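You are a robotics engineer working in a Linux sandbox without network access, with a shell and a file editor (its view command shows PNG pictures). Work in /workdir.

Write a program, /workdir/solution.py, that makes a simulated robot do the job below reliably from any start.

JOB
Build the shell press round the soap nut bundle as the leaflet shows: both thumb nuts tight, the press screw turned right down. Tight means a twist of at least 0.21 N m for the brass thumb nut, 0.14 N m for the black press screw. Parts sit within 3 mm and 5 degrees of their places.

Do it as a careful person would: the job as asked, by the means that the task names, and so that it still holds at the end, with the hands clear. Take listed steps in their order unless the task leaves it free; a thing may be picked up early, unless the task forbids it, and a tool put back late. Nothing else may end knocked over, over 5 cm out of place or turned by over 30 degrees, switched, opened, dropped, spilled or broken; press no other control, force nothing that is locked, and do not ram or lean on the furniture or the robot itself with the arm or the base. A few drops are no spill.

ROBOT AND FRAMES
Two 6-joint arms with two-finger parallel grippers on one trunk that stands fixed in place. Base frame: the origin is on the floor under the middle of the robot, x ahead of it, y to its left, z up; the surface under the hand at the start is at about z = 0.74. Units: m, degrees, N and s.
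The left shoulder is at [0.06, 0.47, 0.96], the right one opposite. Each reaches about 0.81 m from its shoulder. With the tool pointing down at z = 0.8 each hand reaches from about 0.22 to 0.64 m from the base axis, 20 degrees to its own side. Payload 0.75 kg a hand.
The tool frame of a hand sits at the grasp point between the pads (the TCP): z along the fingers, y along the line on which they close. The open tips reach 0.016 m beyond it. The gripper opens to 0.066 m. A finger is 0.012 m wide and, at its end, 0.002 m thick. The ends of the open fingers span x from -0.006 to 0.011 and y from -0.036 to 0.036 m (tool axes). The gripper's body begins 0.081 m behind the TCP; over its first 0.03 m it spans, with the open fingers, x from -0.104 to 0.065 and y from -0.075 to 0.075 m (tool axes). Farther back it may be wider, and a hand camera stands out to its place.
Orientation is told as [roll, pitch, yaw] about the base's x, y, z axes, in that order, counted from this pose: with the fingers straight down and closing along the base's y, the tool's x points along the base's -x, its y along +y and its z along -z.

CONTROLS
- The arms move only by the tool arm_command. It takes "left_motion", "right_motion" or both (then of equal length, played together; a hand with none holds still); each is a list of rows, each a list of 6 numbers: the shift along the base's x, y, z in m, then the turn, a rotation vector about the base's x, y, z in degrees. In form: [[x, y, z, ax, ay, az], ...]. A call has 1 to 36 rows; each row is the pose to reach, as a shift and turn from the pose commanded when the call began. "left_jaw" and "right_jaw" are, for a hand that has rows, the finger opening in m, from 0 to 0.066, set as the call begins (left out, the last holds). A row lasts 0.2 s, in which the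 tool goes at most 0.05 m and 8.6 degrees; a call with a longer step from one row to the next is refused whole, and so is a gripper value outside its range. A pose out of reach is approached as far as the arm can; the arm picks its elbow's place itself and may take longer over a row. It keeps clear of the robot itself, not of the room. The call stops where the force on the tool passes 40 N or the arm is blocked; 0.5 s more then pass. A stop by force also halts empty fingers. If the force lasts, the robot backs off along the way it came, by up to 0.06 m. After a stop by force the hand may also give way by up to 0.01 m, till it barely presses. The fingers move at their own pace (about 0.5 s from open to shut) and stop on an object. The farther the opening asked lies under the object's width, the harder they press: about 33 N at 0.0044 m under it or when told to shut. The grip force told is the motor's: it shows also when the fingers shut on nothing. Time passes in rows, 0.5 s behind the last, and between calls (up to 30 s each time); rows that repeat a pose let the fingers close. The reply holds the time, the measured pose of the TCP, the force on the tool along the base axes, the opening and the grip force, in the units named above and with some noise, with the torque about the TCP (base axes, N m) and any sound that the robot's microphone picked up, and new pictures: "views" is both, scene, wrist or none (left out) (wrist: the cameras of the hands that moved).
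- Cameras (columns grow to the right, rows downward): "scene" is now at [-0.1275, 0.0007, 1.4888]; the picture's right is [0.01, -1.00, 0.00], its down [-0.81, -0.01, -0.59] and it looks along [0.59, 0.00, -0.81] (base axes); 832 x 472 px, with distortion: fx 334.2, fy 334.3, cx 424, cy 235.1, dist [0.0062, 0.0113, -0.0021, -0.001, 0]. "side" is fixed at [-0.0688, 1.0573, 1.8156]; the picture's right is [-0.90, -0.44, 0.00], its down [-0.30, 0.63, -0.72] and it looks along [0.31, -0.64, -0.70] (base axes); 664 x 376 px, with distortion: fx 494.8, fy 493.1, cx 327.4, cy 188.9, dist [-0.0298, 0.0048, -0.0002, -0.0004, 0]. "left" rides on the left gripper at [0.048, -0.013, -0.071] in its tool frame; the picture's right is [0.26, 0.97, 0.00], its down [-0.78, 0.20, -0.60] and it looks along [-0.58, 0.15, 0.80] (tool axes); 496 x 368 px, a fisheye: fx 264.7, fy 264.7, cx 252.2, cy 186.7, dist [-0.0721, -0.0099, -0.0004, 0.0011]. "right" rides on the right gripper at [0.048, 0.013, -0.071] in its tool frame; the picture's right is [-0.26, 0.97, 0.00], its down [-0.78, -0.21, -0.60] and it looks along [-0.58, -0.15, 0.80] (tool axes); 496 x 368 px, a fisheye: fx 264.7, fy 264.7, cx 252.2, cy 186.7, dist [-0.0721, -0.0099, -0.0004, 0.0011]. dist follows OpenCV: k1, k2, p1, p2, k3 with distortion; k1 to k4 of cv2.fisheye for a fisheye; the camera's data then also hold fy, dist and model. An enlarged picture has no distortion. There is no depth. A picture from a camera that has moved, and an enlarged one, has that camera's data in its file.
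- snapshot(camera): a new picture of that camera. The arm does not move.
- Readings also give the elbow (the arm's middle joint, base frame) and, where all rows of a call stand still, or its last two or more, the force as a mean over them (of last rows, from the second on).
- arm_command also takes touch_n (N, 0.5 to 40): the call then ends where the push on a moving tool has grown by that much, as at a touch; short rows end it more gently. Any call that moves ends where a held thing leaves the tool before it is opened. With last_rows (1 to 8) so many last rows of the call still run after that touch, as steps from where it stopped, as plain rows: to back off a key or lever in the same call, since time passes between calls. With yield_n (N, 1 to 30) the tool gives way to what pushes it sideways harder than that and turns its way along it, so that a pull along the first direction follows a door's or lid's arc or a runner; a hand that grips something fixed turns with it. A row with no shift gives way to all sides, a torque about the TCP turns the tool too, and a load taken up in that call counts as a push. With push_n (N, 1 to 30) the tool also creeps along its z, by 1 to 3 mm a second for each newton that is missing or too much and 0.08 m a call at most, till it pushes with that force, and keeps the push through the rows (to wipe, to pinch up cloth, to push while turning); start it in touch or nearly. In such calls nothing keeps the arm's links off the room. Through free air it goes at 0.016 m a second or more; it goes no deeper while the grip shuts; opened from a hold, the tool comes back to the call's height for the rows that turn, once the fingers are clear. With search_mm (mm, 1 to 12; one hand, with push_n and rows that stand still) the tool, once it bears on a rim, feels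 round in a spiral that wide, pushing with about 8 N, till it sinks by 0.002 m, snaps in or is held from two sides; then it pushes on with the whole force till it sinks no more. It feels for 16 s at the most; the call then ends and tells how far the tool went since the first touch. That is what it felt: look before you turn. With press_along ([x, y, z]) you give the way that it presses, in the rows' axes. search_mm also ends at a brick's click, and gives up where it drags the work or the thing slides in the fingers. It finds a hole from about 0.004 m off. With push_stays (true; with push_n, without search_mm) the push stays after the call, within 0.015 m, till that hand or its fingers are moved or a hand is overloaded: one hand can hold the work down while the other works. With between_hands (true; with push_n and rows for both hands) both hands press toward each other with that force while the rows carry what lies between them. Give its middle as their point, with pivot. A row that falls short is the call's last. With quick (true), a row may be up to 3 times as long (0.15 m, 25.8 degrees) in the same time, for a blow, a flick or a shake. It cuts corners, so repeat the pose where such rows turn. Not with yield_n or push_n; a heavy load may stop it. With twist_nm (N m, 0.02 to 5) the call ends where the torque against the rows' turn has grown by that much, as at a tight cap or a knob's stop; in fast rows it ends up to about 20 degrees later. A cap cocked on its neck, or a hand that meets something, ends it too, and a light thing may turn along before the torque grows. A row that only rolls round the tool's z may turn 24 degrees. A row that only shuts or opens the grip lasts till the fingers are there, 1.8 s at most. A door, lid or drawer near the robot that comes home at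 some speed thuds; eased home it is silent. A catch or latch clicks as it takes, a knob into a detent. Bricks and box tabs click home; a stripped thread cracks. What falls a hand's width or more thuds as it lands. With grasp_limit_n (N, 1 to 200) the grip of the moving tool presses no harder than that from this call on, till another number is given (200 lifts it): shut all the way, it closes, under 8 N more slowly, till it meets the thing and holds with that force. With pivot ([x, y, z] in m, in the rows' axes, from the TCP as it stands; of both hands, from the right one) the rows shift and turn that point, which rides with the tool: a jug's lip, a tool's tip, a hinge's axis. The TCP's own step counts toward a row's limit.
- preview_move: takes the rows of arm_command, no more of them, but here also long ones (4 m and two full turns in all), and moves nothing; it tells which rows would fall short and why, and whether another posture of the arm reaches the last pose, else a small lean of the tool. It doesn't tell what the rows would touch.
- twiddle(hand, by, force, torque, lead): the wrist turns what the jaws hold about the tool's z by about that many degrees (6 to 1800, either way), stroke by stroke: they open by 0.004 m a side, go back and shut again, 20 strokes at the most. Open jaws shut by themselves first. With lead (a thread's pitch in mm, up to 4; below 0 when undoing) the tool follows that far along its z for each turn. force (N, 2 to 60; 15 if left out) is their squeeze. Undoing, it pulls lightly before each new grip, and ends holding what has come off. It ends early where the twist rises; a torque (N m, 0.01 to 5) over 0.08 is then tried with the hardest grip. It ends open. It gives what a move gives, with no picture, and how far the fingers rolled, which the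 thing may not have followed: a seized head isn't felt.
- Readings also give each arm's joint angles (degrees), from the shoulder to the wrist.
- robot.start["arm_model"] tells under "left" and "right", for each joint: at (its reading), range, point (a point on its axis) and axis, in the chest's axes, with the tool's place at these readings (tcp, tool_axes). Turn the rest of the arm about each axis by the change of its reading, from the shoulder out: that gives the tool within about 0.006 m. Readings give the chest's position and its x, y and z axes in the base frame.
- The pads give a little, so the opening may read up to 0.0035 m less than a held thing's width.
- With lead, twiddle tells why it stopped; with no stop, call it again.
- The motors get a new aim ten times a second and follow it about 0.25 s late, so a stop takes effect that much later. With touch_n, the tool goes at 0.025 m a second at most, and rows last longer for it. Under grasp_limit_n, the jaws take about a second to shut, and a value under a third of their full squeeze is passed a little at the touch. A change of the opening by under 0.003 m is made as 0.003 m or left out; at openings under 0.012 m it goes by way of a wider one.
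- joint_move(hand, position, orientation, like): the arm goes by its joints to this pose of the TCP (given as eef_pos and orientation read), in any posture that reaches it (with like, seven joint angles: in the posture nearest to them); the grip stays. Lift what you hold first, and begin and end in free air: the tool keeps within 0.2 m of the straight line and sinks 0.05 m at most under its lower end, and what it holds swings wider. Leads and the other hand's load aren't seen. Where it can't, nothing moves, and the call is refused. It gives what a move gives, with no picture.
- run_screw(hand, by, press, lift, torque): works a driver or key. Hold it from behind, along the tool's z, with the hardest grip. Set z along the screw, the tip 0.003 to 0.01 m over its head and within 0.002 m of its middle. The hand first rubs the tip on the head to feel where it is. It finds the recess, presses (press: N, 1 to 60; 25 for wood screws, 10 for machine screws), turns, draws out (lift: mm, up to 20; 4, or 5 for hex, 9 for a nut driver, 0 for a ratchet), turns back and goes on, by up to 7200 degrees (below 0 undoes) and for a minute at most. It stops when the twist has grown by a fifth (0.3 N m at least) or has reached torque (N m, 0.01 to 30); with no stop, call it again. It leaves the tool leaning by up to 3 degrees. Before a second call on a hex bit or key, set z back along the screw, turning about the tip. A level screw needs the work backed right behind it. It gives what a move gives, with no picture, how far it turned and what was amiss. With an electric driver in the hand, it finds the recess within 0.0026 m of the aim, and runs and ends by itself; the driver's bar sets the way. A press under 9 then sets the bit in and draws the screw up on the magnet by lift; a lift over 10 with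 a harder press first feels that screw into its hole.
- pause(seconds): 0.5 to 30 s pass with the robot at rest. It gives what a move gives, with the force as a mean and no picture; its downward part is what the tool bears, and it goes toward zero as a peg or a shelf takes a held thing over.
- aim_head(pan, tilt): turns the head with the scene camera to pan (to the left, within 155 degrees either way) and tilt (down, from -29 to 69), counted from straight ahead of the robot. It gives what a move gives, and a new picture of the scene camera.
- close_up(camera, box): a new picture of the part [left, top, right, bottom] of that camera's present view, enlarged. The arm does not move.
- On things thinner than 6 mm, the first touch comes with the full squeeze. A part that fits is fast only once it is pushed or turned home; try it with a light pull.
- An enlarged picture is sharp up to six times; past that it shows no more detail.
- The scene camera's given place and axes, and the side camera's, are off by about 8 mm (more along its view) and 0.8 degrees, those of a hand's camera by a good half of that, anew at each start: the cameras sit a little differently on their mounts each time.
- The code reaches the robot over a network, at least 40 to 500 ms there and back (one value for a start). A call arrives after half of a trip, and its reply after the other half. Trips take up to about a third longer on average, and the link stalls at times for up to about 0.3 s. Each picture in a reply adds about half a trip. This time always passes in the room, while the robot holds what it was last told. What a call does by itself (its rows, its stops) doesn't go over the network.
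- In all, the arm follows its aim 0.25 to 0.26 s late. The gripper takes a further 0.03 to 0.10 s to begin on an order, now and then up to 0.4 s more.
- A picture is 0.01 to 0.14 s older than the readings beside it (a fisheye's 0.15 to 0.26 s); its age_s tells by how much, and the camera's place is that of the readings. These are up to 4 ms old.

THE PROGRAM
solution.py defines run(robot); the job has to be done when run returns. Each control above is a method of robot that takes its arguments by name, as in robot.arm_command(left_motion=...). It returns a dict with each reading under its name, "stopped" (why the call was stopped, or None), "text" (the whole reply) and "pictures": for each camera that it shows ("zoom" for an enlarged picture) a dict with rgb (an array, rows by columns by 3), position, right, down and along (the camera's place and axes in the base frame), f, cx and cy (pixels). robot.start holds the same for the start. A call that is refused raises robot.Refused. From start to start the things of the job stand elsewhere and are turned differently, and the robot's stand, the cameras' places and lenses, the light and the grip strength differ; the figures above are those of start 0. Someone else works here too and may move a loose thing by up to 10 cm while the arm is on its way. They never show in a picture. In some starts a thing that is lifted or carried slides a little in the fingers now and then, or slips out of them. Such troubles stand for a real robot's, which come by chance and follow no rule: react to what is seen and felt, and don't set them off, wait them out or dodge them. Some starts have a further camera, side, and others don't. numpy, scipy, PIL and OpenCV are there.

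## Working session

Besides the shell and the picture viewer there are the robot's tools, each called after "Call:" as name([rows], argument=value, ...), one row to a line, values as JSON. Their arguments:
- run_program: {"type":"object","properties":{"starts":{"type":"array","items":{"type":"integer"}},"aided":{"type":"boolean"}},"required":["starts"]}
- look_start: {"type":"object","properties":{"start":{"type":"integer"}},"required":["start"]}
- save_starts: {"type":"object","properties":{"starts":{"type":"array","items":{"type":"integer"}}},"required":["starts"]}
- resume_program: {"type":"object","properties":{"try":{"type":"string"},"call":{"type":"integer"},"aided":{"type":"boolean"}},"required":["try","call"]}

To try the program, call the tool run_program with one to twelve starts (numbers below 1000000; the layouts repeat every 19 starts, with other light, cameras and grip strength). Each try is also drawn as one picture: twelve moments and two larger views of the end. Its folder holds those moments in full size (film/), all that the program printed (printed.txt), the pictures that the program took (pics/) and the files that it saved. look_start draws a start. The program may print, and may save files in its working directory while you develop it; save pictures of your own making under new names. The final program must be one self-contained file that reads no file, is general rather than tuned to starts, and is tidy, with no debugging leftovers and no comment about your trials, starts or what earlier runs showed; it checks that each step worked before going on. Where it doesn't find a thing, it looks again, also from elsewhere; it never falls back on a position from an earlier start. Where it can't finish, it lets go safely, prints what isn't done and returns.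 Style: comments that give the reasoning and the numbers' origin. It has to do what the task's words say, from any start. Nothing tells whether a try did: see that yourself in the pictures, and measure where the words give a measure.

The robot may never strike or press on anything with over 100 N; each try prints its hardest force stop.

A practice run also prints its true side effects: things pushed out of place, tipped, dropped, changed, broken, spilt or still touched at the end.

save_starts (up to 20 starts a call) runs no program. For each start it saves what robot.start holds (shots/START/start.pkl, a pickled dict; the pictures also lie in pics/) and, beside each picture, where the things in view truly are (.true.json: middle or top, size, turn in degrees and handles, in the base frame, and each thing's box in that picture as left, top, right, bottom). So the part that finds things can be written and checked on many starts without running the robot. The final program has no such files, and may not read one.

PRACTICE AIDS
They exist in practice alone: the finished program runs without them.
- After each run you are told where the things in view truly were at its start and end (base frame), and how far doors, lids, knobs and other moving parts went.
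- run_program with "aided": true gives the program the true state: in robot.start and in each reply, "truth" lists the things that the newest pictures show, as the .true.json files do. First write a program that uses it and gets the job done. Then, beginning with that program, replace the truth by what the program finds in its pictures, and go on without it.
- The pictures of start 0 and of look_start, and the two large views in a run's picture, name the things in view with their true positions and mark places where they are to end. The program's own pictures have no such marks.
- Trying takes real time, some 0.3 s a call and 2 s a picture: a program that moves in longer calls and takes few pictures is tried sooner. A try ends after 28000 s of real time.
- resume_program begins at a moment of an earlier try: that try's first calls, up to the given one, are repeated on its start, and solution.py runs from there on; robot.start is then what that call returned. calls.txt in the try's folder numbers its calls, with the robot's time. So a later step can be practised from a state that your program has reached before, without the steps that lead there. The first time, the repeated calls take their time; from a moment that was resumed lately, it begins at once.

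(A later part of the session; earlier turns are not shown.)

```bash
cd /workdir && cat src/arm.py src/kin.py
```

```text
class Arm:
    """One arm with its gripper and camera. Poses are true ones, in the head camera's world, unless called read."""

    OPEN = 66 * MM

    def __init__(self, name, start):
        self.name, self.side = name, 1 if name == 'right' else -1
        chest = pose(start['chest position'], np.transpose(start['chest axes']))
        self.linkage = Linkage(start['arm_model'][name], chest)
        self.error = ReadingError(self.linkage)
        self.hand = Body('hand', palm_shape(self.side))
        self.fingers = [Body('finger', finger_shape(side), parent=self.hand) for side in (1, -1)]
        self.forearm = Shape().tube(0, 35, 0, self.linkage.fore / MM)
        self.held = None
        self.update(start)
        self.command = self.read     # the pose that the robot has been told to hold
        self.expected = self.joints  # where that command leaves the joints on average, if the hand is free
        self.slack = np.zeros(6)     # how far the command lies beyond that, within the friction bands
        self.camera = Body('camera', place=inv(self.read) @ Picture(start['pictures'][name]).told, parent=self.hand)

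    def update(self, reply):
        turn = Rotation.from_euler('xyz', reply[self.name + '_orientation'], degrees=True).as_matrix()
        self.read = pose(reply[self.name + '_eef_pos'], turn @ DOWN)
        self.hand.pose = self.error.true(self.read)
        self.angles = reply[self.name + '_joint angles']
        self.opening = reply[self.name + '_opening']
        self.twist = -np.dot(reply[self.name + '_wrist_torque'], self.read[:3, 2])  # what holds a clockwise turn back
        for finger, side in zip(self.fingers, (1, -1)):
            finger.local = pose((0, side * self.opening / 2, 0))

    @property
    def joints(self):
        return self.linkage.angles(self.read)

    def take_stock(self):
        """After a move that the robot has ended, the command is where the hand is."""
        self.command, self.expected, self.slack = self.read, self.joints, np.zeros(6)

    def take(self, part):
        self.held = part
        part.hang_on(self.hand)

    def let_go(self):
        part, self.held = self.held, None
        part.hang_on(None)
        return part

    def grasp_on(self, part):
        """The hand's pose in the part's axes."""
        return inv(part.pose) @ self.hand.pose

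    def grips(self, part):
        """Whether the jaws are as far apart as on this part; the pads give by up to 3.5 mm."""
        return -7 * MM < self.opening - part.width(self.grasp_on(part)) < 5 * MM

    def miss(self, T, within, point=PAD):
        """How far a point of the hand is from its place at T, in units of within: mm along each tool axis."""
        return np.linalg.norm((apply(self.hand.pose, point) - apply(T, point)) @ T[:3, :3] / MM / within)

    def joints_for(self, T):
        return self.linkage.angles(self.error.read(T))

    def strain(self, T):
        """How awkward a pose is for the arm; infinite if it is out of reach."""
        if self.linkage.stretch(T) > 1.02:
            return math.inf
        read = nudged(T, difference(T, self.error.true(T)))
        stretch = self.linkage.stretch(read)
        _, pitch, _, roll, bend, spin = self.linkage.angles(read) / DEG
        # Near the straight arm and the straight wrist, small moves take large turns of the joints,
        # and rows cannot take the wrist through its straight position. The shoulder's pitch ends
        # at a reading of 70 degrees, which is 81 here, as the elbow sits off the upper arm's line.
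        if stretch > 0.982 or pitch > 82 or abs(roll) > 70 or abs(spin) > 160 or not 7 < bend < 115:
            return math.inf
        return ((max(stretch - 0.92, 0) / 0.05) ** 2 + (max(pitch - 77, 0) / 1.2) ** 2 + (roll / 45) ** 2
                + (max(25 - bend, 0) / 12) ** 2 + (spin / 160) ** 2)

    def stand_ins(self, T, opening, load=None):
        """Copies of hand, fingers, forearm and load (a shape and its place in the hand) for the hand at T."""
        _, axes, points = self.linkage.chain(self.linkage.angles(T))
        bodies = [Body('hand', self.hand.shape, T), Body('forearm', self.forearm, pose(points[2], swing(UP, axes[3])))]
        bodies += [Body('finger', finger.shape, T @ pose((0, side * opening / 2, 0)))
                   for finger, side in zip(self.fingers, (1, -1))]
        return bodies + ([Body('load', load[0], T @ load[1])] if load else [])

    def straight(self, T, start=None):
        """Joint angles along a straight line to T."""
        first = self.linkage.forward(self.expected) if start is None else self.error.read(start)
        change = difference(self.error.read(T), first)
        count = 1 + int(np.linalg.norm(change[:3]) / 0.02)
        return [self.linkage.angles(nudged(first, change * (k + 1) / count)) for k in range(count)]

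    def commands(self, path, speed):
        """The poses to command, row by row, to take the joints through path, and the slack that they leave.

        A joint only moves once its command is beyond its friction band, so each joint is commanded that
        much ahead in the way that it goes. The rows start and end gently.
        """
        path = np.array([self.expected] + list(path))
        poses = [self.linkage.forward(q) for q in path]
        # At full speed a row is 36 mm or 7 degrees, which leaves room for the play within the robot's limits.
        steps = [max(np.linalg.norm(d[:3]) / 0.036, np.linalg.norm(d[3:]) / (7 * DEG), np.abs(turn).max() / (15 * DEG))
                 for d, turn in zip(map(difference, poses[1:], poses), np.diff(path, axis=0))]
        way = np.r_[0, np.cumsum(steps)] / speed + 1e-9 * np.arange(len(path))
        count = math.ceil(way[-1] + min(2, 2 * way[-1]))
        pace = np.minimum(np.minimum(np.arange(count) + 1, count - np.arange(count)), 3)
        reached, slack = path[0], self.slack
        poses = [self.linkage.forward(reached + slack)]
        for s in np.cumsum(pace) / pace.sum() * way[-1]:
            q = np.array([np.interp(s, way, angle) for angle in path.T])
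            play = self.linkage.play(q)
            reached, slack = q, np.clip(slack + 5 * (q - reached), -play, play)
            last, change = poses[-1], difference(self.linkage.forward(reached + slack), poses[-1])
            pieces = math.ceil(max(np.linalg.norm(change[:3]) / 0.049, np.linalg.norm(change[3:]) / (8.4 * DEG), 0.1))
            poses += [nudged(last, change * (k + 1) / pieces) for k in range(pieces)]
        return poses, slack


class Motion:
    """Sends the arms' moves and keeps their readings up to date."""

    def __init__(self, robot):
        self.robot = robot
        self.arms = [Arm(name, robot.start) for name in ('left', 'right')]

    def call(self, control, **arguments):
        try:
            reply = getattr(self.robot, control)(**arguments)
        except self.robot.Refused as refusal:
            raise Setback('the robot refused %s: %s' % (control, refusal))
        if 'left_eef_pos' in reply:
            for arm in self.arms:
                arm.update(reply)
        return reply

    def rows(self, rows, jaws=None, **options):
        """One call of arm_command; rows are changes of each arm's command. Returns why it ended early, if it did."""
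        for arm, changes in rows.items():
            options[arm.name + '_motion'] = np.round(np.array(changes) / np.repeat([1, DEG], 3), 6).tolist()
            if jaws is not None:
                options[arm.name + '_jaw'] = float(np.clip(jaws, 0, Arm.OPEN))
        reply = self.call('arm_command', **options)
        trouble = reply['stopped'] or next((key for key in reply if 'out of reach' in key), None)
        for arm, changes in rows.items():
            arm.command = nudged(arm.command, changes[-1])
            if trouble:
                arm.take_stock()
        return trouble

    def send(self, poses, jaws=None, hold=0, **options):
        """Commands each arm's poses. The first stands for its present command, from which it differs by the sag."""
        count = max(len(p) for p in poses.values()) + hold
        for arm, p in poses.items():
            sag = difference(arm.command, p[0])
            poses[arm] = [nudged(T, sag) for T in p + p[-1:] * (count - len(p))]
        # Rows count from their call's start, and twenty of them stay under half a turn.
        for first in range(1, count, 20):
            rows = {arm: [difference(T, arm.command) for T in p[first:first + 20]] for arm, p in poses.items()}
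            trouble = self.rows(rows, jaws if first == 1 else None, **options)
            if trouble:
                raise Setback('a move ended early: %s' % trouble)

    def anchor(self, arm):
        """Commands the hand's present pose outright, so that the command is known whatever went before."""
        told = arm.read
        orientation = Rotation.from_matrix(told[:3, :3] @ DOWN).as_euler('xyz', degrees=True)
        with contextlib.suppress(Setback):  # refused, it has moved nothing, and the old command holds
            self.call('joint_move', hand=arm.name, position=told[:3, 3].tolist(), orientation=orientation.tolist(),
                      like=arm.angles)
            arm.take_stock()
            arm.command = told

    def follow(self, paths, speed=1.0, touching=False, **options):
        """Takes arms along paths of joint angles. touching: something may hold the hand back."""
        plans = {arm: arm.commands(path, speed) for arm, path in paths.items()}
        before = {arm: arm.read for arm in paths}
        self.send({arm: plan[0] for arm, plan in plans.items()}, **options)
        for arm, path in paths.items():
            # Each stop scatters by about 0.6 mm, so after a short move only half of the miss is put right.
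            travelled = np.linalg.norm(difference(arm.read, before[arm]) * np.repeat([1, 0.2], 3))
            trust = 0 if touching else min(0.45 + travelled / 0.15, 0.85)
            arm.expected, arm.slack = path[-1] + trust * (arm.joints - path[-1]), plans[arm][1]

    def move(self, arm, T, **options):
        self.follow({arm: arm.straight(T)}, **options)

    def peck(self, arm, T, back, **options):
        """Comes at T afresh from so far back, so that the joints always stop on the same side of their play."""
        start = shifted(T, back)
        self.follow({arm: arm.straight(start) + arm.straight(T, start)}, speed=0.15, hold=1, **options)

    def jaws(self, arms, opening, force=200):
        self.rows({arm: np.zeros((3, 6)) for arm in arms}, opening, grasp_limit_n=force)

    def roll(self, arm, spin, step, wait=0, **options):
        """Turns the last joint alone to spin, by at most step a row, after so many rows at rest.
        Returns whether it was stopped by the twist."""
        spins = np.linspace(arm.expected[5], spin, 1 + math.ceil(abs(spin - arm.expected[5]) / step))
        spins = np.r_[[spins[0]] * wait, spins[1:]]
        for piece in np.array_split(spins, math.ceil(len(spins) / 36)):
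            turns = np.outer(piece - arm.expected[5], np.r_[0, 0, 0, arm.command[:3, 2]])
            arm.expected = np.r_[arm.expected[:5], piece[-1]]
            trouble = self.rows({arm: turns}, **options)
            if trouble and 'torque' in trouble:
                return True
            if trouble:
                raise Setback('a turn ended early: %s' % trouble)
        return False

    def relax(self, arms):
        """Takes the command back to where the hand is, so that it neither pushes nor springs away when let go."""
        poses, before = {}, {arm: arm.joints for arm in arms}
        for arm, now in before.items():
            command = arm.expected + arm.slack
            count = 2 + int(np.abs(command - now).max() / DEG)
            poses[arm] = [arm.linkage.forward(q) for q in np.linspace(command, now, count)]
        self.send(poses, hold=1)
        for arm, now in before.items():
            arm.expected, arm.slack = now, np.zeros(6)


# ----------------------------------------------------------------------------
# The arms
# ----------------------------------------------------------------------------

class Setback(Exception):
    """A step did not go as it should."""


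def about_y(angle):
    c, s = math.cos(angle), math.sin(angle)
    return np.array([[c, 0, s], [0, 1, 0], [-s, 0, c]])


def about_z(angle):
    c, s = math.cos(angle), math.sin(angle)
    return np.array([[c, -s, 0], [s, c, 0], [0, 0, 1]])


def tool_axes(azimuth, lean=0.0, roll=0.0):
    """Fingers leaning out of the vertical towards azimuth, then rolled about their own axis."""
    return about_z(azimuth) @ about_y(-lean) @ about_z(roll) @ DOWN


class Linkage:
    """Shoulder yaw and pitch, elbow, forearm roll, wrist pitch and tool roll, from the robot's arm model."""

    def __init__(self, model, chest):
        points = apply(chest, model['point'])
        self.shoulder, elbow, wrist = points[1], points[3], points[5]
        self.upper = np.linalg.norm(elbow - self.shoulder)
        self.fore = np.linalg.norm(wrist - elbow)
        self.hand = np.linalg.norm(apply(chest, model['tcp']) - wrist)

    def span(self, T):
        """From the shoulder to the wrist."""
        return T[:3, 3] - self.hand * T[:3, 2] - self.shoulder

    def stretch(self, T):
        return np.linalg.norm(self.span(T)) / (self.upper + self.fore)

    def drawn_in(self, T, stretch):
        """T, moved level towards the shoulder if it would stretch the arm more than that."""
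        span = self.span(T)
        room = math.sqrt(max((stretch * (self.upper + self.fore)) ** 2 - span[2] ** 2, 0.01))
        return shifted(T, -unit(span * (1, 1, 0)) * max(np.linalg.norm(span[:2]) - room, 0))

    def angles(self, T):
        span, a, b = self.span(T), self.upper, self.fore
        c = np.clip(np.linalg.norm(span), 0.1, 0.999 * (a + b))
        pitch = angle_between(span, UP) - math.acos((a * a + c * c - b * b) / (2 * a * c))
        elbow = math.acos((c * c - a * a - b * b) / (2 * a * b))
        rest = (about_z(heading(span)) @ about_y(pitch + elbow)).T @ T[:3, :3]
        side = 1 if rest[0, 2] >= 0 else -1  # of the two wrist postures, the one with less forearm roll
        roll, bend = heading(side * rest[:, 2]), side * angle_between(rest[:, 2], UP)
        return np.array([heading(span), pitch, elbow, roll, bend,
                         heading(((about_z(roll) @ about_y(bend)).T @ rest)[:, 0])])

    def chain(self, q):
        """The tool's pose, the joints' axes, and a point on each axis."""
        yawed = about_z(q[0])
        forearm = yawed @ about_y(q[1] + q[2]) @ about_z(q[3])
        tool = forearm @ about_y(q[4]) @ about_z(q[5])
        elbow = self.shoulder + self.upper * (yawed @ about_y(q[1]))[:, 2]
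        wrist = elbow + self.fore * forearm[:, 2]
        axes = np.array([UP, yawed[:, 1], yawed[:, 1], forearm[:, 2], forearm[:, 1], tool[:, 2]])
        points = np.array([self.shoulder, self.shoulder, elbow, wrist, wrist, wrist])
        return pose(wrist + self.hand * tool[:, 2], tool), axes, points

    def forward(self, q):
        return self.chain(q)[0]

    def jacobian(self, q):
        T, axes, points = self.chain(q)
        return np.c_[np.cross(axes, T[:3, 3] - points), axes].T

    def play(self, q):
        """Half the width of each joint's friction band; the shoulder's grows with the weight it holds out."""
        out = self.upper * math.sin(q[1]) + self.fore * math.sin(q[1] + q[2])
        return np.array([0.08, max(1.5 * out - 0.05, 0.3), 0.2, 0.15, 0.08, 0.05]) * DEG


class ReadingError:
    """Where the hand truly is, given what the motors read, learnt from looks at known things.

    A Gaussian process: fixed offsets of the joints, of the head camera's world and of the fingers, which
    carry over to any posture, and a rest that holds only near the posture where it was seen.
    """

    JOINTS = np.array([0.5, 0.8, 1.0, 1.5, 1.5, 2.5]) * DEG
    REST = np.repeat([1.5 * MM, 0.35 * DEG], 3)

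    def __init__(self, linkage):
        self.linkage = linkage
        self.seen = []  # the read pose, the error found there and its covariance
        self.solve()

    def causes(self, read):
        world = freedom((10, 10, 2), (0.1, 0.1, 0.8), about=-read[:3, 3])
        tool = freedom((0.7, 0.7, 0), (0.3, 0.3, 0), read[:3, :3])
        return np.c_[self.linkage.jacobian(self.linkage.angles(read)) * self.JOINTS, world, tool]

    def kernel(self, read):
        apart = (((self.poses[:, :3, 3] - read[:3, 3]) / 0.2) ** 2
                 + ((self.poses[:, :3, 2] - read[:3, 2]) / 0.7) ** 2).sum(axis=1)
        return self.causes(read) @ self.all_causes.T + np.kron(np.exp(-0.5 * apart), np.diag(self.REST ** 2))

    def solve(self):
        self.poses = np.array([read for read, _, _ in self.seen]).reshape(-1, 4, 4)
        self.all_causes = np.vstack([np.zeros((0, 16))] + [self.causes(read) for read in self.poses])
        gram = np.vstack([np.zeros((0, len(self.all_causes)))] + [self.kernel(read) for read in self.poses])
        for k, (_, _, covariance) in enumerate(self.seen):
            # Older looks were at other things, whose own places are a little off; the newest one rules.
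            aged = np.diag(self.REST ** 2) * (0.4 if k < len(self.seen) - 1 else 0.001)
            gram[6 * k:6 * k + 6, 6 * k:6 * k + 6] += covariance + aged
        self.precision = np.linalg.inv(gram)
        self.weights = self.precision @ np.ravel([error for _, error, _ in self.seen])

    def learn(self, read, true, covariance):
        self.seen = self.seen[-29:] + [(read, difference(true, read), covariance)]
        self.solve()

    def true(self, read):
        return nudged(read, self.kernel(read) @ self.weights)

    def read(self, true):
        read = true
        for _ in range(3):
            read = nudged(read, difference(true, self.true(read)))
        return read

    def doubt(self, read):
        """How far the true pose may be from the predicted one, as columns of one-sigma changes."""
        causes, kernel = self.causes(read), self.kernel(read)
        return np.linalg.cholesky(causes @ causes.T + np.diag(2 * self.REST ** 2) - kernel @ self.precision @ kernel.T)
```

```bash
cd /workdir && cat src/eyes.py src/find.py
```

```text
# ----------------------------------------------------------------------------
# Seeing
# ----------------------------------------------------------------------------

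class Eyes:
    """Keeps the cell's picture of the world true, with the head camera and the hands' cameras.

    A shape in its right pose has a support of 0.8 to 0.95, and in a wrong one seldom more than 0.5.
    """

    def __init__(self, motion, cell):
        self.motion, self.cell = motion, cell
        self.head = self.head_pose = None
        self.mirages = []

    def close_up(self, camera, box):
        return self.motion.call('close_up', camera=camera, box=[int(v) for v in box])['pictures']['zoom']

    def calibrate(self, arm):
        """Finds where the camera sits on the hand, from the outline of the fingers."""
        views = [(Picture(self.close_up(arm.name, (120, 70, 390, 290))), arm.camera)]
        fit = Fit(views, arm.fingers, {arm.camera: freedom(5, 0.45)}, []).search().refine(4)
        if fit.support() < 0.5:
            fit.undo()
            raise Setback('the %s camera does not show its fingers' % arm.name)

    def survey(self):
        """Looks over the table with the head camera; both hands must be out of its way."""
        cell, first = self.cell, self.head_pose is None
        if first:
            self.head = self.motion.call('aim_head', pan=0, tilt=54)['pictures']['scene']
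            self.motion.call('pause', seconds=0.5)
        # Four overlapping close-ups cover the work area at 2.7 times the camera's own resolution.
        middles = [np.array([self.head['cx'], self.head['cy']]) + self.head['f'] * np.array(at)
                   for at in itertools.product((-0.3, 0.3), (-0.14, 0.19))]
        half = self.head['f'] * np.array([0.31, 0.176])
        tiles = [self.close_up('scene', (*(middle - half), *(middle + half))) for middle in middles]
        survey = Survey(mosaic(tiles), self.mirages)
        if first:
            if not survey.find_board(cell.board):
                raise Setback('the parts board is not in sight')
        else:
            survey.camera.pose = self.head_pose
            survey.find_board_again(cell.board)
        scenery = cell.standing()
        if (first or not survey.find_frame_again(cell.frame, scenery)) and survey.find([cell.frame], [cell.board]):
            raise Setback('the frame is not in sight')
        self.head_pose = survey.camera.pose
        for part in scenery[2:]:
            # What sits on the frame is partly hidden in it, and is better known from close by.
            if part.placed and not (part.fitted or part.captive):
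                before = part.local
                if fit_part(survey.view_of(part), part, scenery, 3, 6, 10) < 0.5:
                    part.lose()
                else:
                    part.local = before
            elif not part.placed and fit_part(survey.view_of(part), part, scenery, 3, 6, 10) < 0.72:
                part.lose()
        self.find_the_rest(survey)

    def survey_from(self, arm):
        """Looks for the missing parts with a hand's camera, in the part of its picture above the fingers."""
        self.look(arm)
        survey = Survey(Picture(self.close_up(arm.name, (50, 20, 450, 250))), self.mirages, arm.camera)
        survey.strike_out_edges(self.cell.board)
        survey.strike_out(self.cell.frame)
        self.find_the_rest(survey)

    def find_the_rest(self, survey):
        cell = self.cell
        # The part whose turn it is may have been dropped onto its seat.
        for part in [part for part in cell.parts if not part.fitted][:1]:
            if part.strayed and not part.found:
                part.pose = cell.seat(part, part.stays)
                support = fit_part(survey.view_of(part), part, cell.standing() + [part], 3, 8, 3)
                part.found = support - survey.discredit(part) > 0.5  # its mate explains much of its outline
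        known = cell.standing()
        for part in known[2:]:
            survey.strike_out(part)
        wanted = [part for part in cell.parts if not part.found]
        missing = survey.find(wanted, known)
        for part in wanted:
            part.found = part not in missing

    def look(self, arm, focus=None):
        """Finds where the hand truly is among the things in view, and what it holds or is about to take."""
        cell = self.cell
        picture = Picture(self.motion.call('snapshot', camera=arm.name)['pictures'][arm.name])
        views = [(picture, arm.camera)]
        landmarks, doubt = cell.standing(), arm.error.doubt(arm.read)
        steady = [body for body in landmarks if body is not focus or body.parent is None]
        Fit(views, steady, {arm.hand: doubt}, cell.scenery()).search().refine()
        subject = focus or arm.held
        if subject:
            middle = apply(inv(arm.camera.pose), subject.middle)
            half = np.clip(1.2 * subject.shape.radius / np.linalg.norm(middle) * picture.focal[0], 60, 130)
            centre = np.clip(picture.project(middle), half, picture.size - half)
            views.append((Picture(self.close_up(arm.name, (*(centre - half), *(centre + half)))), arm.camera))
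        if arm.held:
            self.find_in_hand(arm, views[-1:])
        if focus:
            self.find_focus(focus, views[-1:])
        # At last everything at once, as the head camera left each thing a millimetre or so off. The heights
        # of the frame and of what is fitted to it are known, and they keep the hand's height from drifting.
        free = {arm.hand: doubt, cell.frame: freedom((1, 1, 0), (0, 0, 0.7))}
        for part in landmarks[2:]:
            if part.parent is None:
                free[part] = freedom((1, 1, 0.3), (0, 0, 0 if part.shape.round else 0.7))
            elif not part.fitted:
                free[part] = freedom((1, 1, 2))
            elif part.has_play:
                free[part] = freedom((0.4, 0.4, 0))
        fit = Fit(views, landmarks, free, cell.scenery())
        fit.covariance *= 0.3 ** 2
        if fit.refine().support() < 0.45:
            fit.undo()
            raise Setback('the %s camera does not show what it should' % arm.name)
        arm.error.learn(arm.read, arm.hand.pose, doubt @ np.linalg.inv(fit.information[:6, :6]) @ doubt.T)

    def find_focus(self, body, views):
        before, scenery = body.local, self.cell.scenery()
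        if body is self.cell.frame:
            support = fit_part(views, body, scenery, 4, 2, 6)
        elif body.parent is None:
            support = fit_part(views, body, scenery, 4, 8, 6)
            if body.strayed and body.any_turn:
                support = turn_over(views, body, scenery)
            body.strayed &= support < 0.6
        else:
            spin = {'bridge': 1, 'screw': 20}.get(body.name, 0)
            free = freedom((1.5, 1.5, 2), (3, 3, spin), body.pose[:3, :3], body.middle - body.position)
            Fit(views, [body], {body: free}, scenery).search().refine()
            support = support_of(views, body, scenery)
        if support < 0.6:
            body.local = before
            if body is not self.cell.frame and body.strayed:
                self.mirages.append(body.middle)
            raise Setback('the %s is not where it was' % body.name)

    def find_in_hand(self, arm, views):
        """A part mostly sits as it was taken, but it may have slid along the pads or swung between them."""
        part, pad, scenery = arm.held, apply(arm.hand.pose, PAD), self.cell.scenery()
        offers, before = [(0.45, None)], part.local
        for loose in (1, 3, 6):
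            part.local = before
            free = freedom((1.2 * loose, 0.7, 1.2 * loose), (1.5, 2.5 * loose, 1.5), arm.hand.pose[:3, :3],
                           pad - part.position)
            Fit(views, [part], {part: free}, scenery).search().refine()
            offers.append((support_of(views, part, scenery) - 0.015 * loose, part.local))
            if offers[-1][0] > 0.8:
                break
        best = max(offers, key=lambda offer: offer[0])[1]
        part.local = before if best is None else best
        if best is None:
            raise Setback('the %s does not show in the hand' % part.name)


# ----------------------------------------------------------------------------
# Finding things in the head camera's picture of the whole table
# ----------------------------------------------------------------------------

def mosaic(tiles):
    """Joins overlapping close-ups of one view; they are exposed differently, so they are blended."""
    f = tiles[0]['f']
    spans = [(np.array([[0, 0], t['rgb'].shape[1::-1]]) - (t['cx'], t['cy'])) * f / t['f'] for t in tiles]
    low, high = np.min(spans, axis=(0, 1)), np.max(spans, axis=(0, 1))
    size = tuple(int(n) for n in high - low)
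    total = np.zeros((size[1], size[0], 4), np.float32)
    for tile in tiles:
        k = f / tile['f']
        rows, columns = (np.minimum(np.arange(n) + 1, n - np.arange(n)).clip(0, 60) for n in tile['rgb'].shape[:2])
        weight = np.outer(rows, columns).astype(np.float32)[..., None]
        onto = np.c_[k * np.eye(2), -low - 0.5 - k * (np.array([tile['cx'], tile['cy']]) - 0.5)]
        total += cv2.warpAffine(np.dstack([tile['rgb'] * weight, weight]), onto, size, flags=cv2.INTER_CUBIC)
    rgb = (total[..., :3] / np.maximum(total[..., 3:], 0.01)).clip(0, 255)
    return Picture({**tiles[0], 'rgb': rgb, 'cx': -low[0], 'cy': -low[1]})


def grid(low, high, step):
    xs, ys = (np.arange(a, b + step / 2, step) for a, b in zip(low, high))
    return np.stack(np.meshgrid(xs, ys), axis=-1).reshape(-1, 2)


def inside(body, places):
    """How far the places are inside the edge of the board or of the frame's base; below zero off it."""
    flat = (np.asarray(places)[..., :2] - body.position[:2]) @ body.pose[:2, :2]
    return (body.shape.floor[:2] - np.abs(flat)).min(axis=-1)


def surface(bodies, places, margin=0.0):
    """The height of the table at the places, or of the slabs among the bodies, that far inside their edges."""
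    return np.max([np.where(inside(body, places) > margin, body.position[2] + body.shape.floor[2], TABLE)
                   for body in bodies if body.shape.floor is not None], axis=0)


def stood(bodies, shape, axes, places):
    """Where the shape's origin is when it lies with these axes and its middle over the places."""
    depth = ((shape.skin - shape.middle) @ axes.T)[:, 2].min()
    return np.concatenate([places, (surface(bodies, places) - depth)[..., None]], axis=-1) - axes @ shape.middle


def support_of(views, body, scenery):
    """The support of one body in the last of the views.

    All directions count alike, or any straight line would pass for a disc seen edge on. Edges that would be
    there without the body do not count, or the cup would pass for the sieve. And a pose is the less likely
    the deeper it lies in what it should stand on, beyond the 5 mm that a height may be off.
    """
    picture, camera = views[-1]
    t = Traces(picture, camera, body, scenery, {}, 4)
    if len(t.index) < 3:
        return 0.0
    weights, own = 1 / (np.bincount(t.layer)[t.layer] + 3), np.ones(len(t.index), bool)
    others = [other for other in scenery if other is not body]
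    for other in others:
        if may_hide(other, t.world, camera.position):
            own &= ~t.runs_along(Traces(picture, camera, other, others, {}, 4))
    skin = apply(body.pose, body.shape.skin)
    sunk = (surface(others, skin, 5 * MM) - skin[:, 2]).max() / MM
    return t.hits() @ (weights * own) / max(weights @ own, 0.6 * weights.sum(), 1) - 0.06 * max(sunk - 5, 0)


def fit_part(views, part, scenery, shift, tilt, turn):
    """Fits a loose part that may be off by so many mm and degrees. Returns the share of its edges that show."""
    def freedoms(along, up, tilt, turn):
        spin = 0 if part.shape.round else turn
        return np.c_[freedom((along, along, up)),
                     freedom(0, (tilt, tilt, spin), part.pose[:3, :3], part.middle - part.position)]

    Fit(views, [part], {part: freedoms(shift, 2, tilt, turn)}, scenery).search(1500).refine()
    loose, support = part.pose, support_of(views, part, scenery)
    axes = swing(part.axis, UP) @ loose[:3, :3]
    origin = part.middle - axes @ part.shape.middle
    foot = apply(loose, part.shape.skin[part.shape.skin[:, 2] < 1 * MM])
    floor = surface([body for body in scenery if body is not part], foot, 2 * MM).max()
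    if angle_between(part.axis, UP) < 12 * DEG and abs(origin[2] - floor) < 14 * MM:
        # Flat on what is under it is the likelier pose, if that explains the edges about as well.
        part.pose = pose((*origin[:2], floor), axes)
        Fit(views, [part], {part: freedoms(2, 1, 0, 2)}, scenery).refine()
        flat = support_of(views, part, scenery)
        if flat > support - 0.04:
            return flat
        part.pose = loose
    return support


def tilts(step):
    """Attitudes of a round part all over the sphere, so many degrees apart."""
    return [rot(UP * a) @ rot([tilt * DEG, 0, 0]) for tilt in range(step, 180, step)
            for a in np.arange(0, 2 * math.pi, step * DEG / math.sin(tilt * DEG))] + [DOWN]


def turn_over(views, part, scenery):
    """A tilted part has much the same outline in many attitudes, the bundle most of all. So all are tried
    about its middle, and the one that explains the most edge wins; the less tilted, if they tie."""
    (picture, camera), middle, first = views[0], part.middle, part.pose
    credit = picture.edge_credit(max(2, 0.8 * MM * picture.focal[0] / np.linalg.norm(middle - camera.position)))
    shifts = np.random.default_rng(0).standard_normal((150, 3))
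    scores = []
    for axes in tilts(12):
        part.pose = pose(middle - axes @ part.shape.middle, axes)
        t = Traces(picture, camera, part, [part], {part: freedom(1.5)}, 5)
        earned = picture.earned(credit, t.pixels + np.einsum('nik,sk->sni', t.motion, shifts), t.layer)
        scores.append(((earned - 0.3).sum(axis=1).max(), part.pose))
    offers = []
    for part.pose in [first] + [T for _, T in sorted(scores, key=lambda item: -item[0])[:4]]:
        support = fit_part(views, part, scenery, 2, 6, 20)
        count = len(Traces(picture, camera, part, scenery, {}, 4).index)
        offers.append(((support - 0.5) * count * (1 + 0.06 * part.axis[2]), support, part.pose))
    _, support, part.pose = max(offers, key=lambda offer: offer[0])
    return support


class Survey:
    """One picture of the work area, in which things are looked for by their outlines.

    What has been found is struck out, so that the rest is sought among the edges left over.
    Mirages are places where something once seemed to lie, but did not show from close by.
    """

    AREA = (0.20, -0.52), (0.72, 0.52)  # from the robot's base plate to the leaflet, and within reach

    def __init__(self, picture, mirages, camera=None):
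        self.picture, self.mirages = picture, mirages
        self.camera = camera or Body('scene', place=picture.told)
        self.explained = np.zeros(picture.edges.shape[1:], np.uint8)
        self.credits = {}

    def pixels(self, points):
        return self.picture.project(apply(inv(self.camera.pose), points))

    def view_of(self, body):
        scale = self.picture.focal[0] / np.linalg.norm(body.middle - self.camera.position)
        return [(self.picture.around(self.pixels(body.middle), (body.shape.radius + 25 * MM) * scale), self.camera)]

    def discredit(self, body):
        """What is taken off the support of a find, for each time that something was sought there in vain."""
        return 0.08 * sum(np.linalg.norm(body.middle - place) < 20 * MM for place in self.mirages)

    def strike_out(self, body):
        for skin in body.shape.skins:
            outline = cv2.convexHull(self.pixels(apply(body.pose, skin)).round().astype(np.int32))
            cv2.fillConvexPoly(self.explained, outline, 1)
            cv2.polylines(self.explained, [outline], True, 1, 5)

    def strike_out_edges(self, body):
        """For the board: parts lie on it and across its rim, so only its own edges are taken away."""
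        t = Traces(self.picture, self.camera, body, [body], {}, 1)
        for k, layer in enumerate(self.picture.edges):
            band = np.zeros(layer.shape, np.uint8)
            for pixel in t.pixels[(t.layer - k + 1) % DIRECTIONS < 3].round().astype(int):
                cv2.circle(band, tuple(pixel.tolist()), 5, 1, -1)
            layer[band > 0] = False
        self.picture.measure_edges()
        self.credits = {}

    def places(self, known, shape, step):
        """The places of the work area with enough unexplained edge round them to be this shape."""
        board, places = known[0], grid(*self.AREA, step)
        middles = np.c_[places, surface(known, places) + shape.middle[2]]
        shown = self.picture.shows(apply(inv(self.camera.pose), middles))
        places, pixels = places[shown], self.pixels(middles[shown])
        half = shape.radius * self.picture.focal[0] / ((TABLE - self.camera.position[2]) / self.camera.axis[2])
        left_over = (self.picture.edges.any(axis=0) & (self.explained == 0)).astype(np.float32)
        length = cv2.boxFilter(left_over, -1, (int(2 * half),) * 2, normalize=False)
        behind_board = (places - board.position[:2]) @ board.pose[:2, 1] > board.shape.floor[1] + 25 * MM
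        return places[(self.picture.look_up(length[None], pixels, 0) > 2.5 * half) & ~behind_board]

    def scan(self, shape, poses, tolerance):
        """Scores the shape at many poses, given as (axes, origins) pairs; the best ones come first."""
        if tolerance not in self.credits:
            self.credits[tolerance] = self.picture.edge_credit(tolerance)
        credit, back = self.credits[tolerance], inv(self.camera.pose)
        focal, centre = self.picture.focal.astype(np.float32), self.picture.centre.astype(np.float32)
        found = []
        for axes, origins in poses:
            # The outline changes little over 15 cm, so one serves a whole block of places.
            blocks = np.floor(origins[:, :2] / 0.15) @ (1, 100)
            for block in np.unique(blocks):
                these = origins[blocks == block]
                trial = Body('trial', shape, pose(these.mean(axis=0), axes))
                t = Traces(self.picture, self.camera, trial, [trial], {}, max(5, 150 * shape.radius))
                if len(t.index) < 12:
                    continue
                points = (apply(back, t.world).astype(np.float32)
                          + ((these - trial.position) @ back[:3, :3].T).astype(np.float32)[:, None])
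                pixels = points[..., :2] / points[..., 2:] * focal + centre
                earned = self.picture.earned(credit, pixels, t.layer)
                score = (earned * (1 - 0.8 * self.picture.look_up(self.explained[None], pixels, 0))).mean(axis=1)
                for _ in range(2):
                    best = np.argmax(score)
                    found.append((score[best], pose(these[best], axes)))
                    score[np.linalg.norm(these - these[best], axis=1) < 20 * MM] = -1
        return [T for score, T in sorted(found, key=lambda item: -item[0]) if score > 0.12]

    def find_board(self, board):
        """Finds the board, long side towards the robot; as it lies level, it also levels the camera."""
        places = grid((0.40, -0.30), (0.66, 0.30), 10 * MM)
        origins = np.c_[places, np.full(len(places), TABLE)]
        poses = [(rot(UP * turn * DEG), origins) for turn in range(-120, -59, 2)]
        for T in self.scan(board.shape, poses, 9)[:3]:
            board.pose, self.camera.pose = T, self.picture.told
            free = {self.camera: freedom(8, 0.8), board: freedom((10, 10, 0), (0, 0, 2))}
            if Fit([(self.picture, self.camera)], [board], free, [board]).search(1200).refine(4).support() > 0.45:
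                self.strike_out_edges(board)
                return True
        return False

    def find_board_again(self, board):
        """The head has not moved, but the board lies loose on the table."""
        view, before = [(self.picture, self.camera)], board.pose
        fit = Fit(view, [board], {board: freedom((4, 4, 0), (0, 0, 1))}, [board]).search(800).refine(4)
        if fit.support() < 0.45 and not self.find_board(board):
            board.pose = before
        self.strike_out_edges(board)

    def find_frame_again(self, frame, scenery):
        """Seeks the frame, with all that it carries, ever farther round where it was thought to be."""
        # The robot's own beam hides the table up to x = 0.21 to 0.24, and its edge would pass for the frame's.
        edge = (self.camera.position + (0.242, 0, TABLE)) / 2 / MM
        beam = Body('beam', Shape().block(edge - (100, 600, 5), edge + (0, 600, 0)))
        before = frame.pose
        for shift, turn in ((2, 0), (6, 0), (15, 0), (6, 10), (6, -10), (15, 20), (15, -20), (15, 40), (15, -40)):
            frame.pose = before @ pose(axes=about_z(turn * DEG))
            if fit_part(self.view_of(frame), frame, scenery + [beam], shift, 2, 0.7 * shift) > 0.65:
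                self.strike_out(frame)
                return True
        frame.pose = before
        return False

    def candidates(self, part, known, toppled):
        """The best few fitted poses of a part, standing or in any attitude, with their support."""
        shape = part.shape
        attitudes = [rot(UP * a) for a in np.arange(0, shape.period, shape.period / shape.turns)]
        if toppled and part.name == 'bridge':  # one end propped up, rolled over an edge, on its side or back
            tips = [(0, 13), (0, 25), (0, -13), (0, -25), (22, 0), (-22, 0), (90, 0), (-90, 0), (180, 0)]
            attitudes = [axes @ rot([roll * DEG, pitch * DEG, 0]) for axes in attitudes for roll, pitch in tips]
        elif toppled and part.name == 'screw':  # mostly on its tip and the knob's rim, with the lobes any way
            tips = [about_z(a * DEG) @ about_y(65 * DEG) for a in range(0, 360, 10)] + [DOWN]
            attitudes = [tip @ axes for axes in attitudes for tip in tips] + tilts(22)
        elif toppled:
            attitudes = tilts(22)
        step = max(2.5 * MM, shape.radius / 20)
        places = self.places(known, shape, step)
        poses = [(axes, stood(known, shape, axes, places)) for axes in attitudes]
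        results, tried = [], []
        for T in self.scan(shape, poses, 2.5 if step < 3 * MM else 5):
            trial = Body(part.name, shape, T)
            if any(np.linalg.norm(trial.middle - middle) < 15 * MM and angle_between(trial.axis, axis) < 30 * DEG
                   for middle, axis in tried):
                continue
            tried.append((trial.middle, trial.axis))
            tilt = 0 if part.name == 'frame' else 10
            support = fit_part(self.view_of(trial), trial, known + [trial], 1.2 * step / MM, tilt, 5)
            support += 0.12 * (toppled and part.name == 'screw')  # its thread shows, and has no straight outline
            results.append((support - self.discredit(trial), trial.pose))
            if len(results) == (6 if toppled else 3):
                break
        return results

    def find(self, parts, known):
        """Finds the parts, the clearest first, among the known things, of which the board is the first.
        Returns those that it did not find."""
        missing, known = list(parts), list(known)
        for toppled, enough in ((False, 0.75), (True, 0.68)):
            offers = []
            for part in missing:
                if not any(part.shape is other.shape for _, other, _ in offers):
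                    offers += [(support, part, T) for attitude in {False, toppled}
                               for support, T in self.candidates(part, known, attitude)]
            for support, like, T in sorted(offers, key=lambda offer: -offer[0]):
                part = next((part for part in missing if part.shape is like.shape), None)
                trial = Body('trial', like.shape, T)
                if part and support > enough and all(gap(trial, other) > -4 * MM for other in known[1:]):
                    part.pose = T
                    if part.axis[2] < 0.98 and part.name != 'bridge':
                        turn_over(self.view_of(part), part, known + [part])
                    missing.remove(part)
                    known.append(part)
                    self.strike_out(part)
        return missing
```

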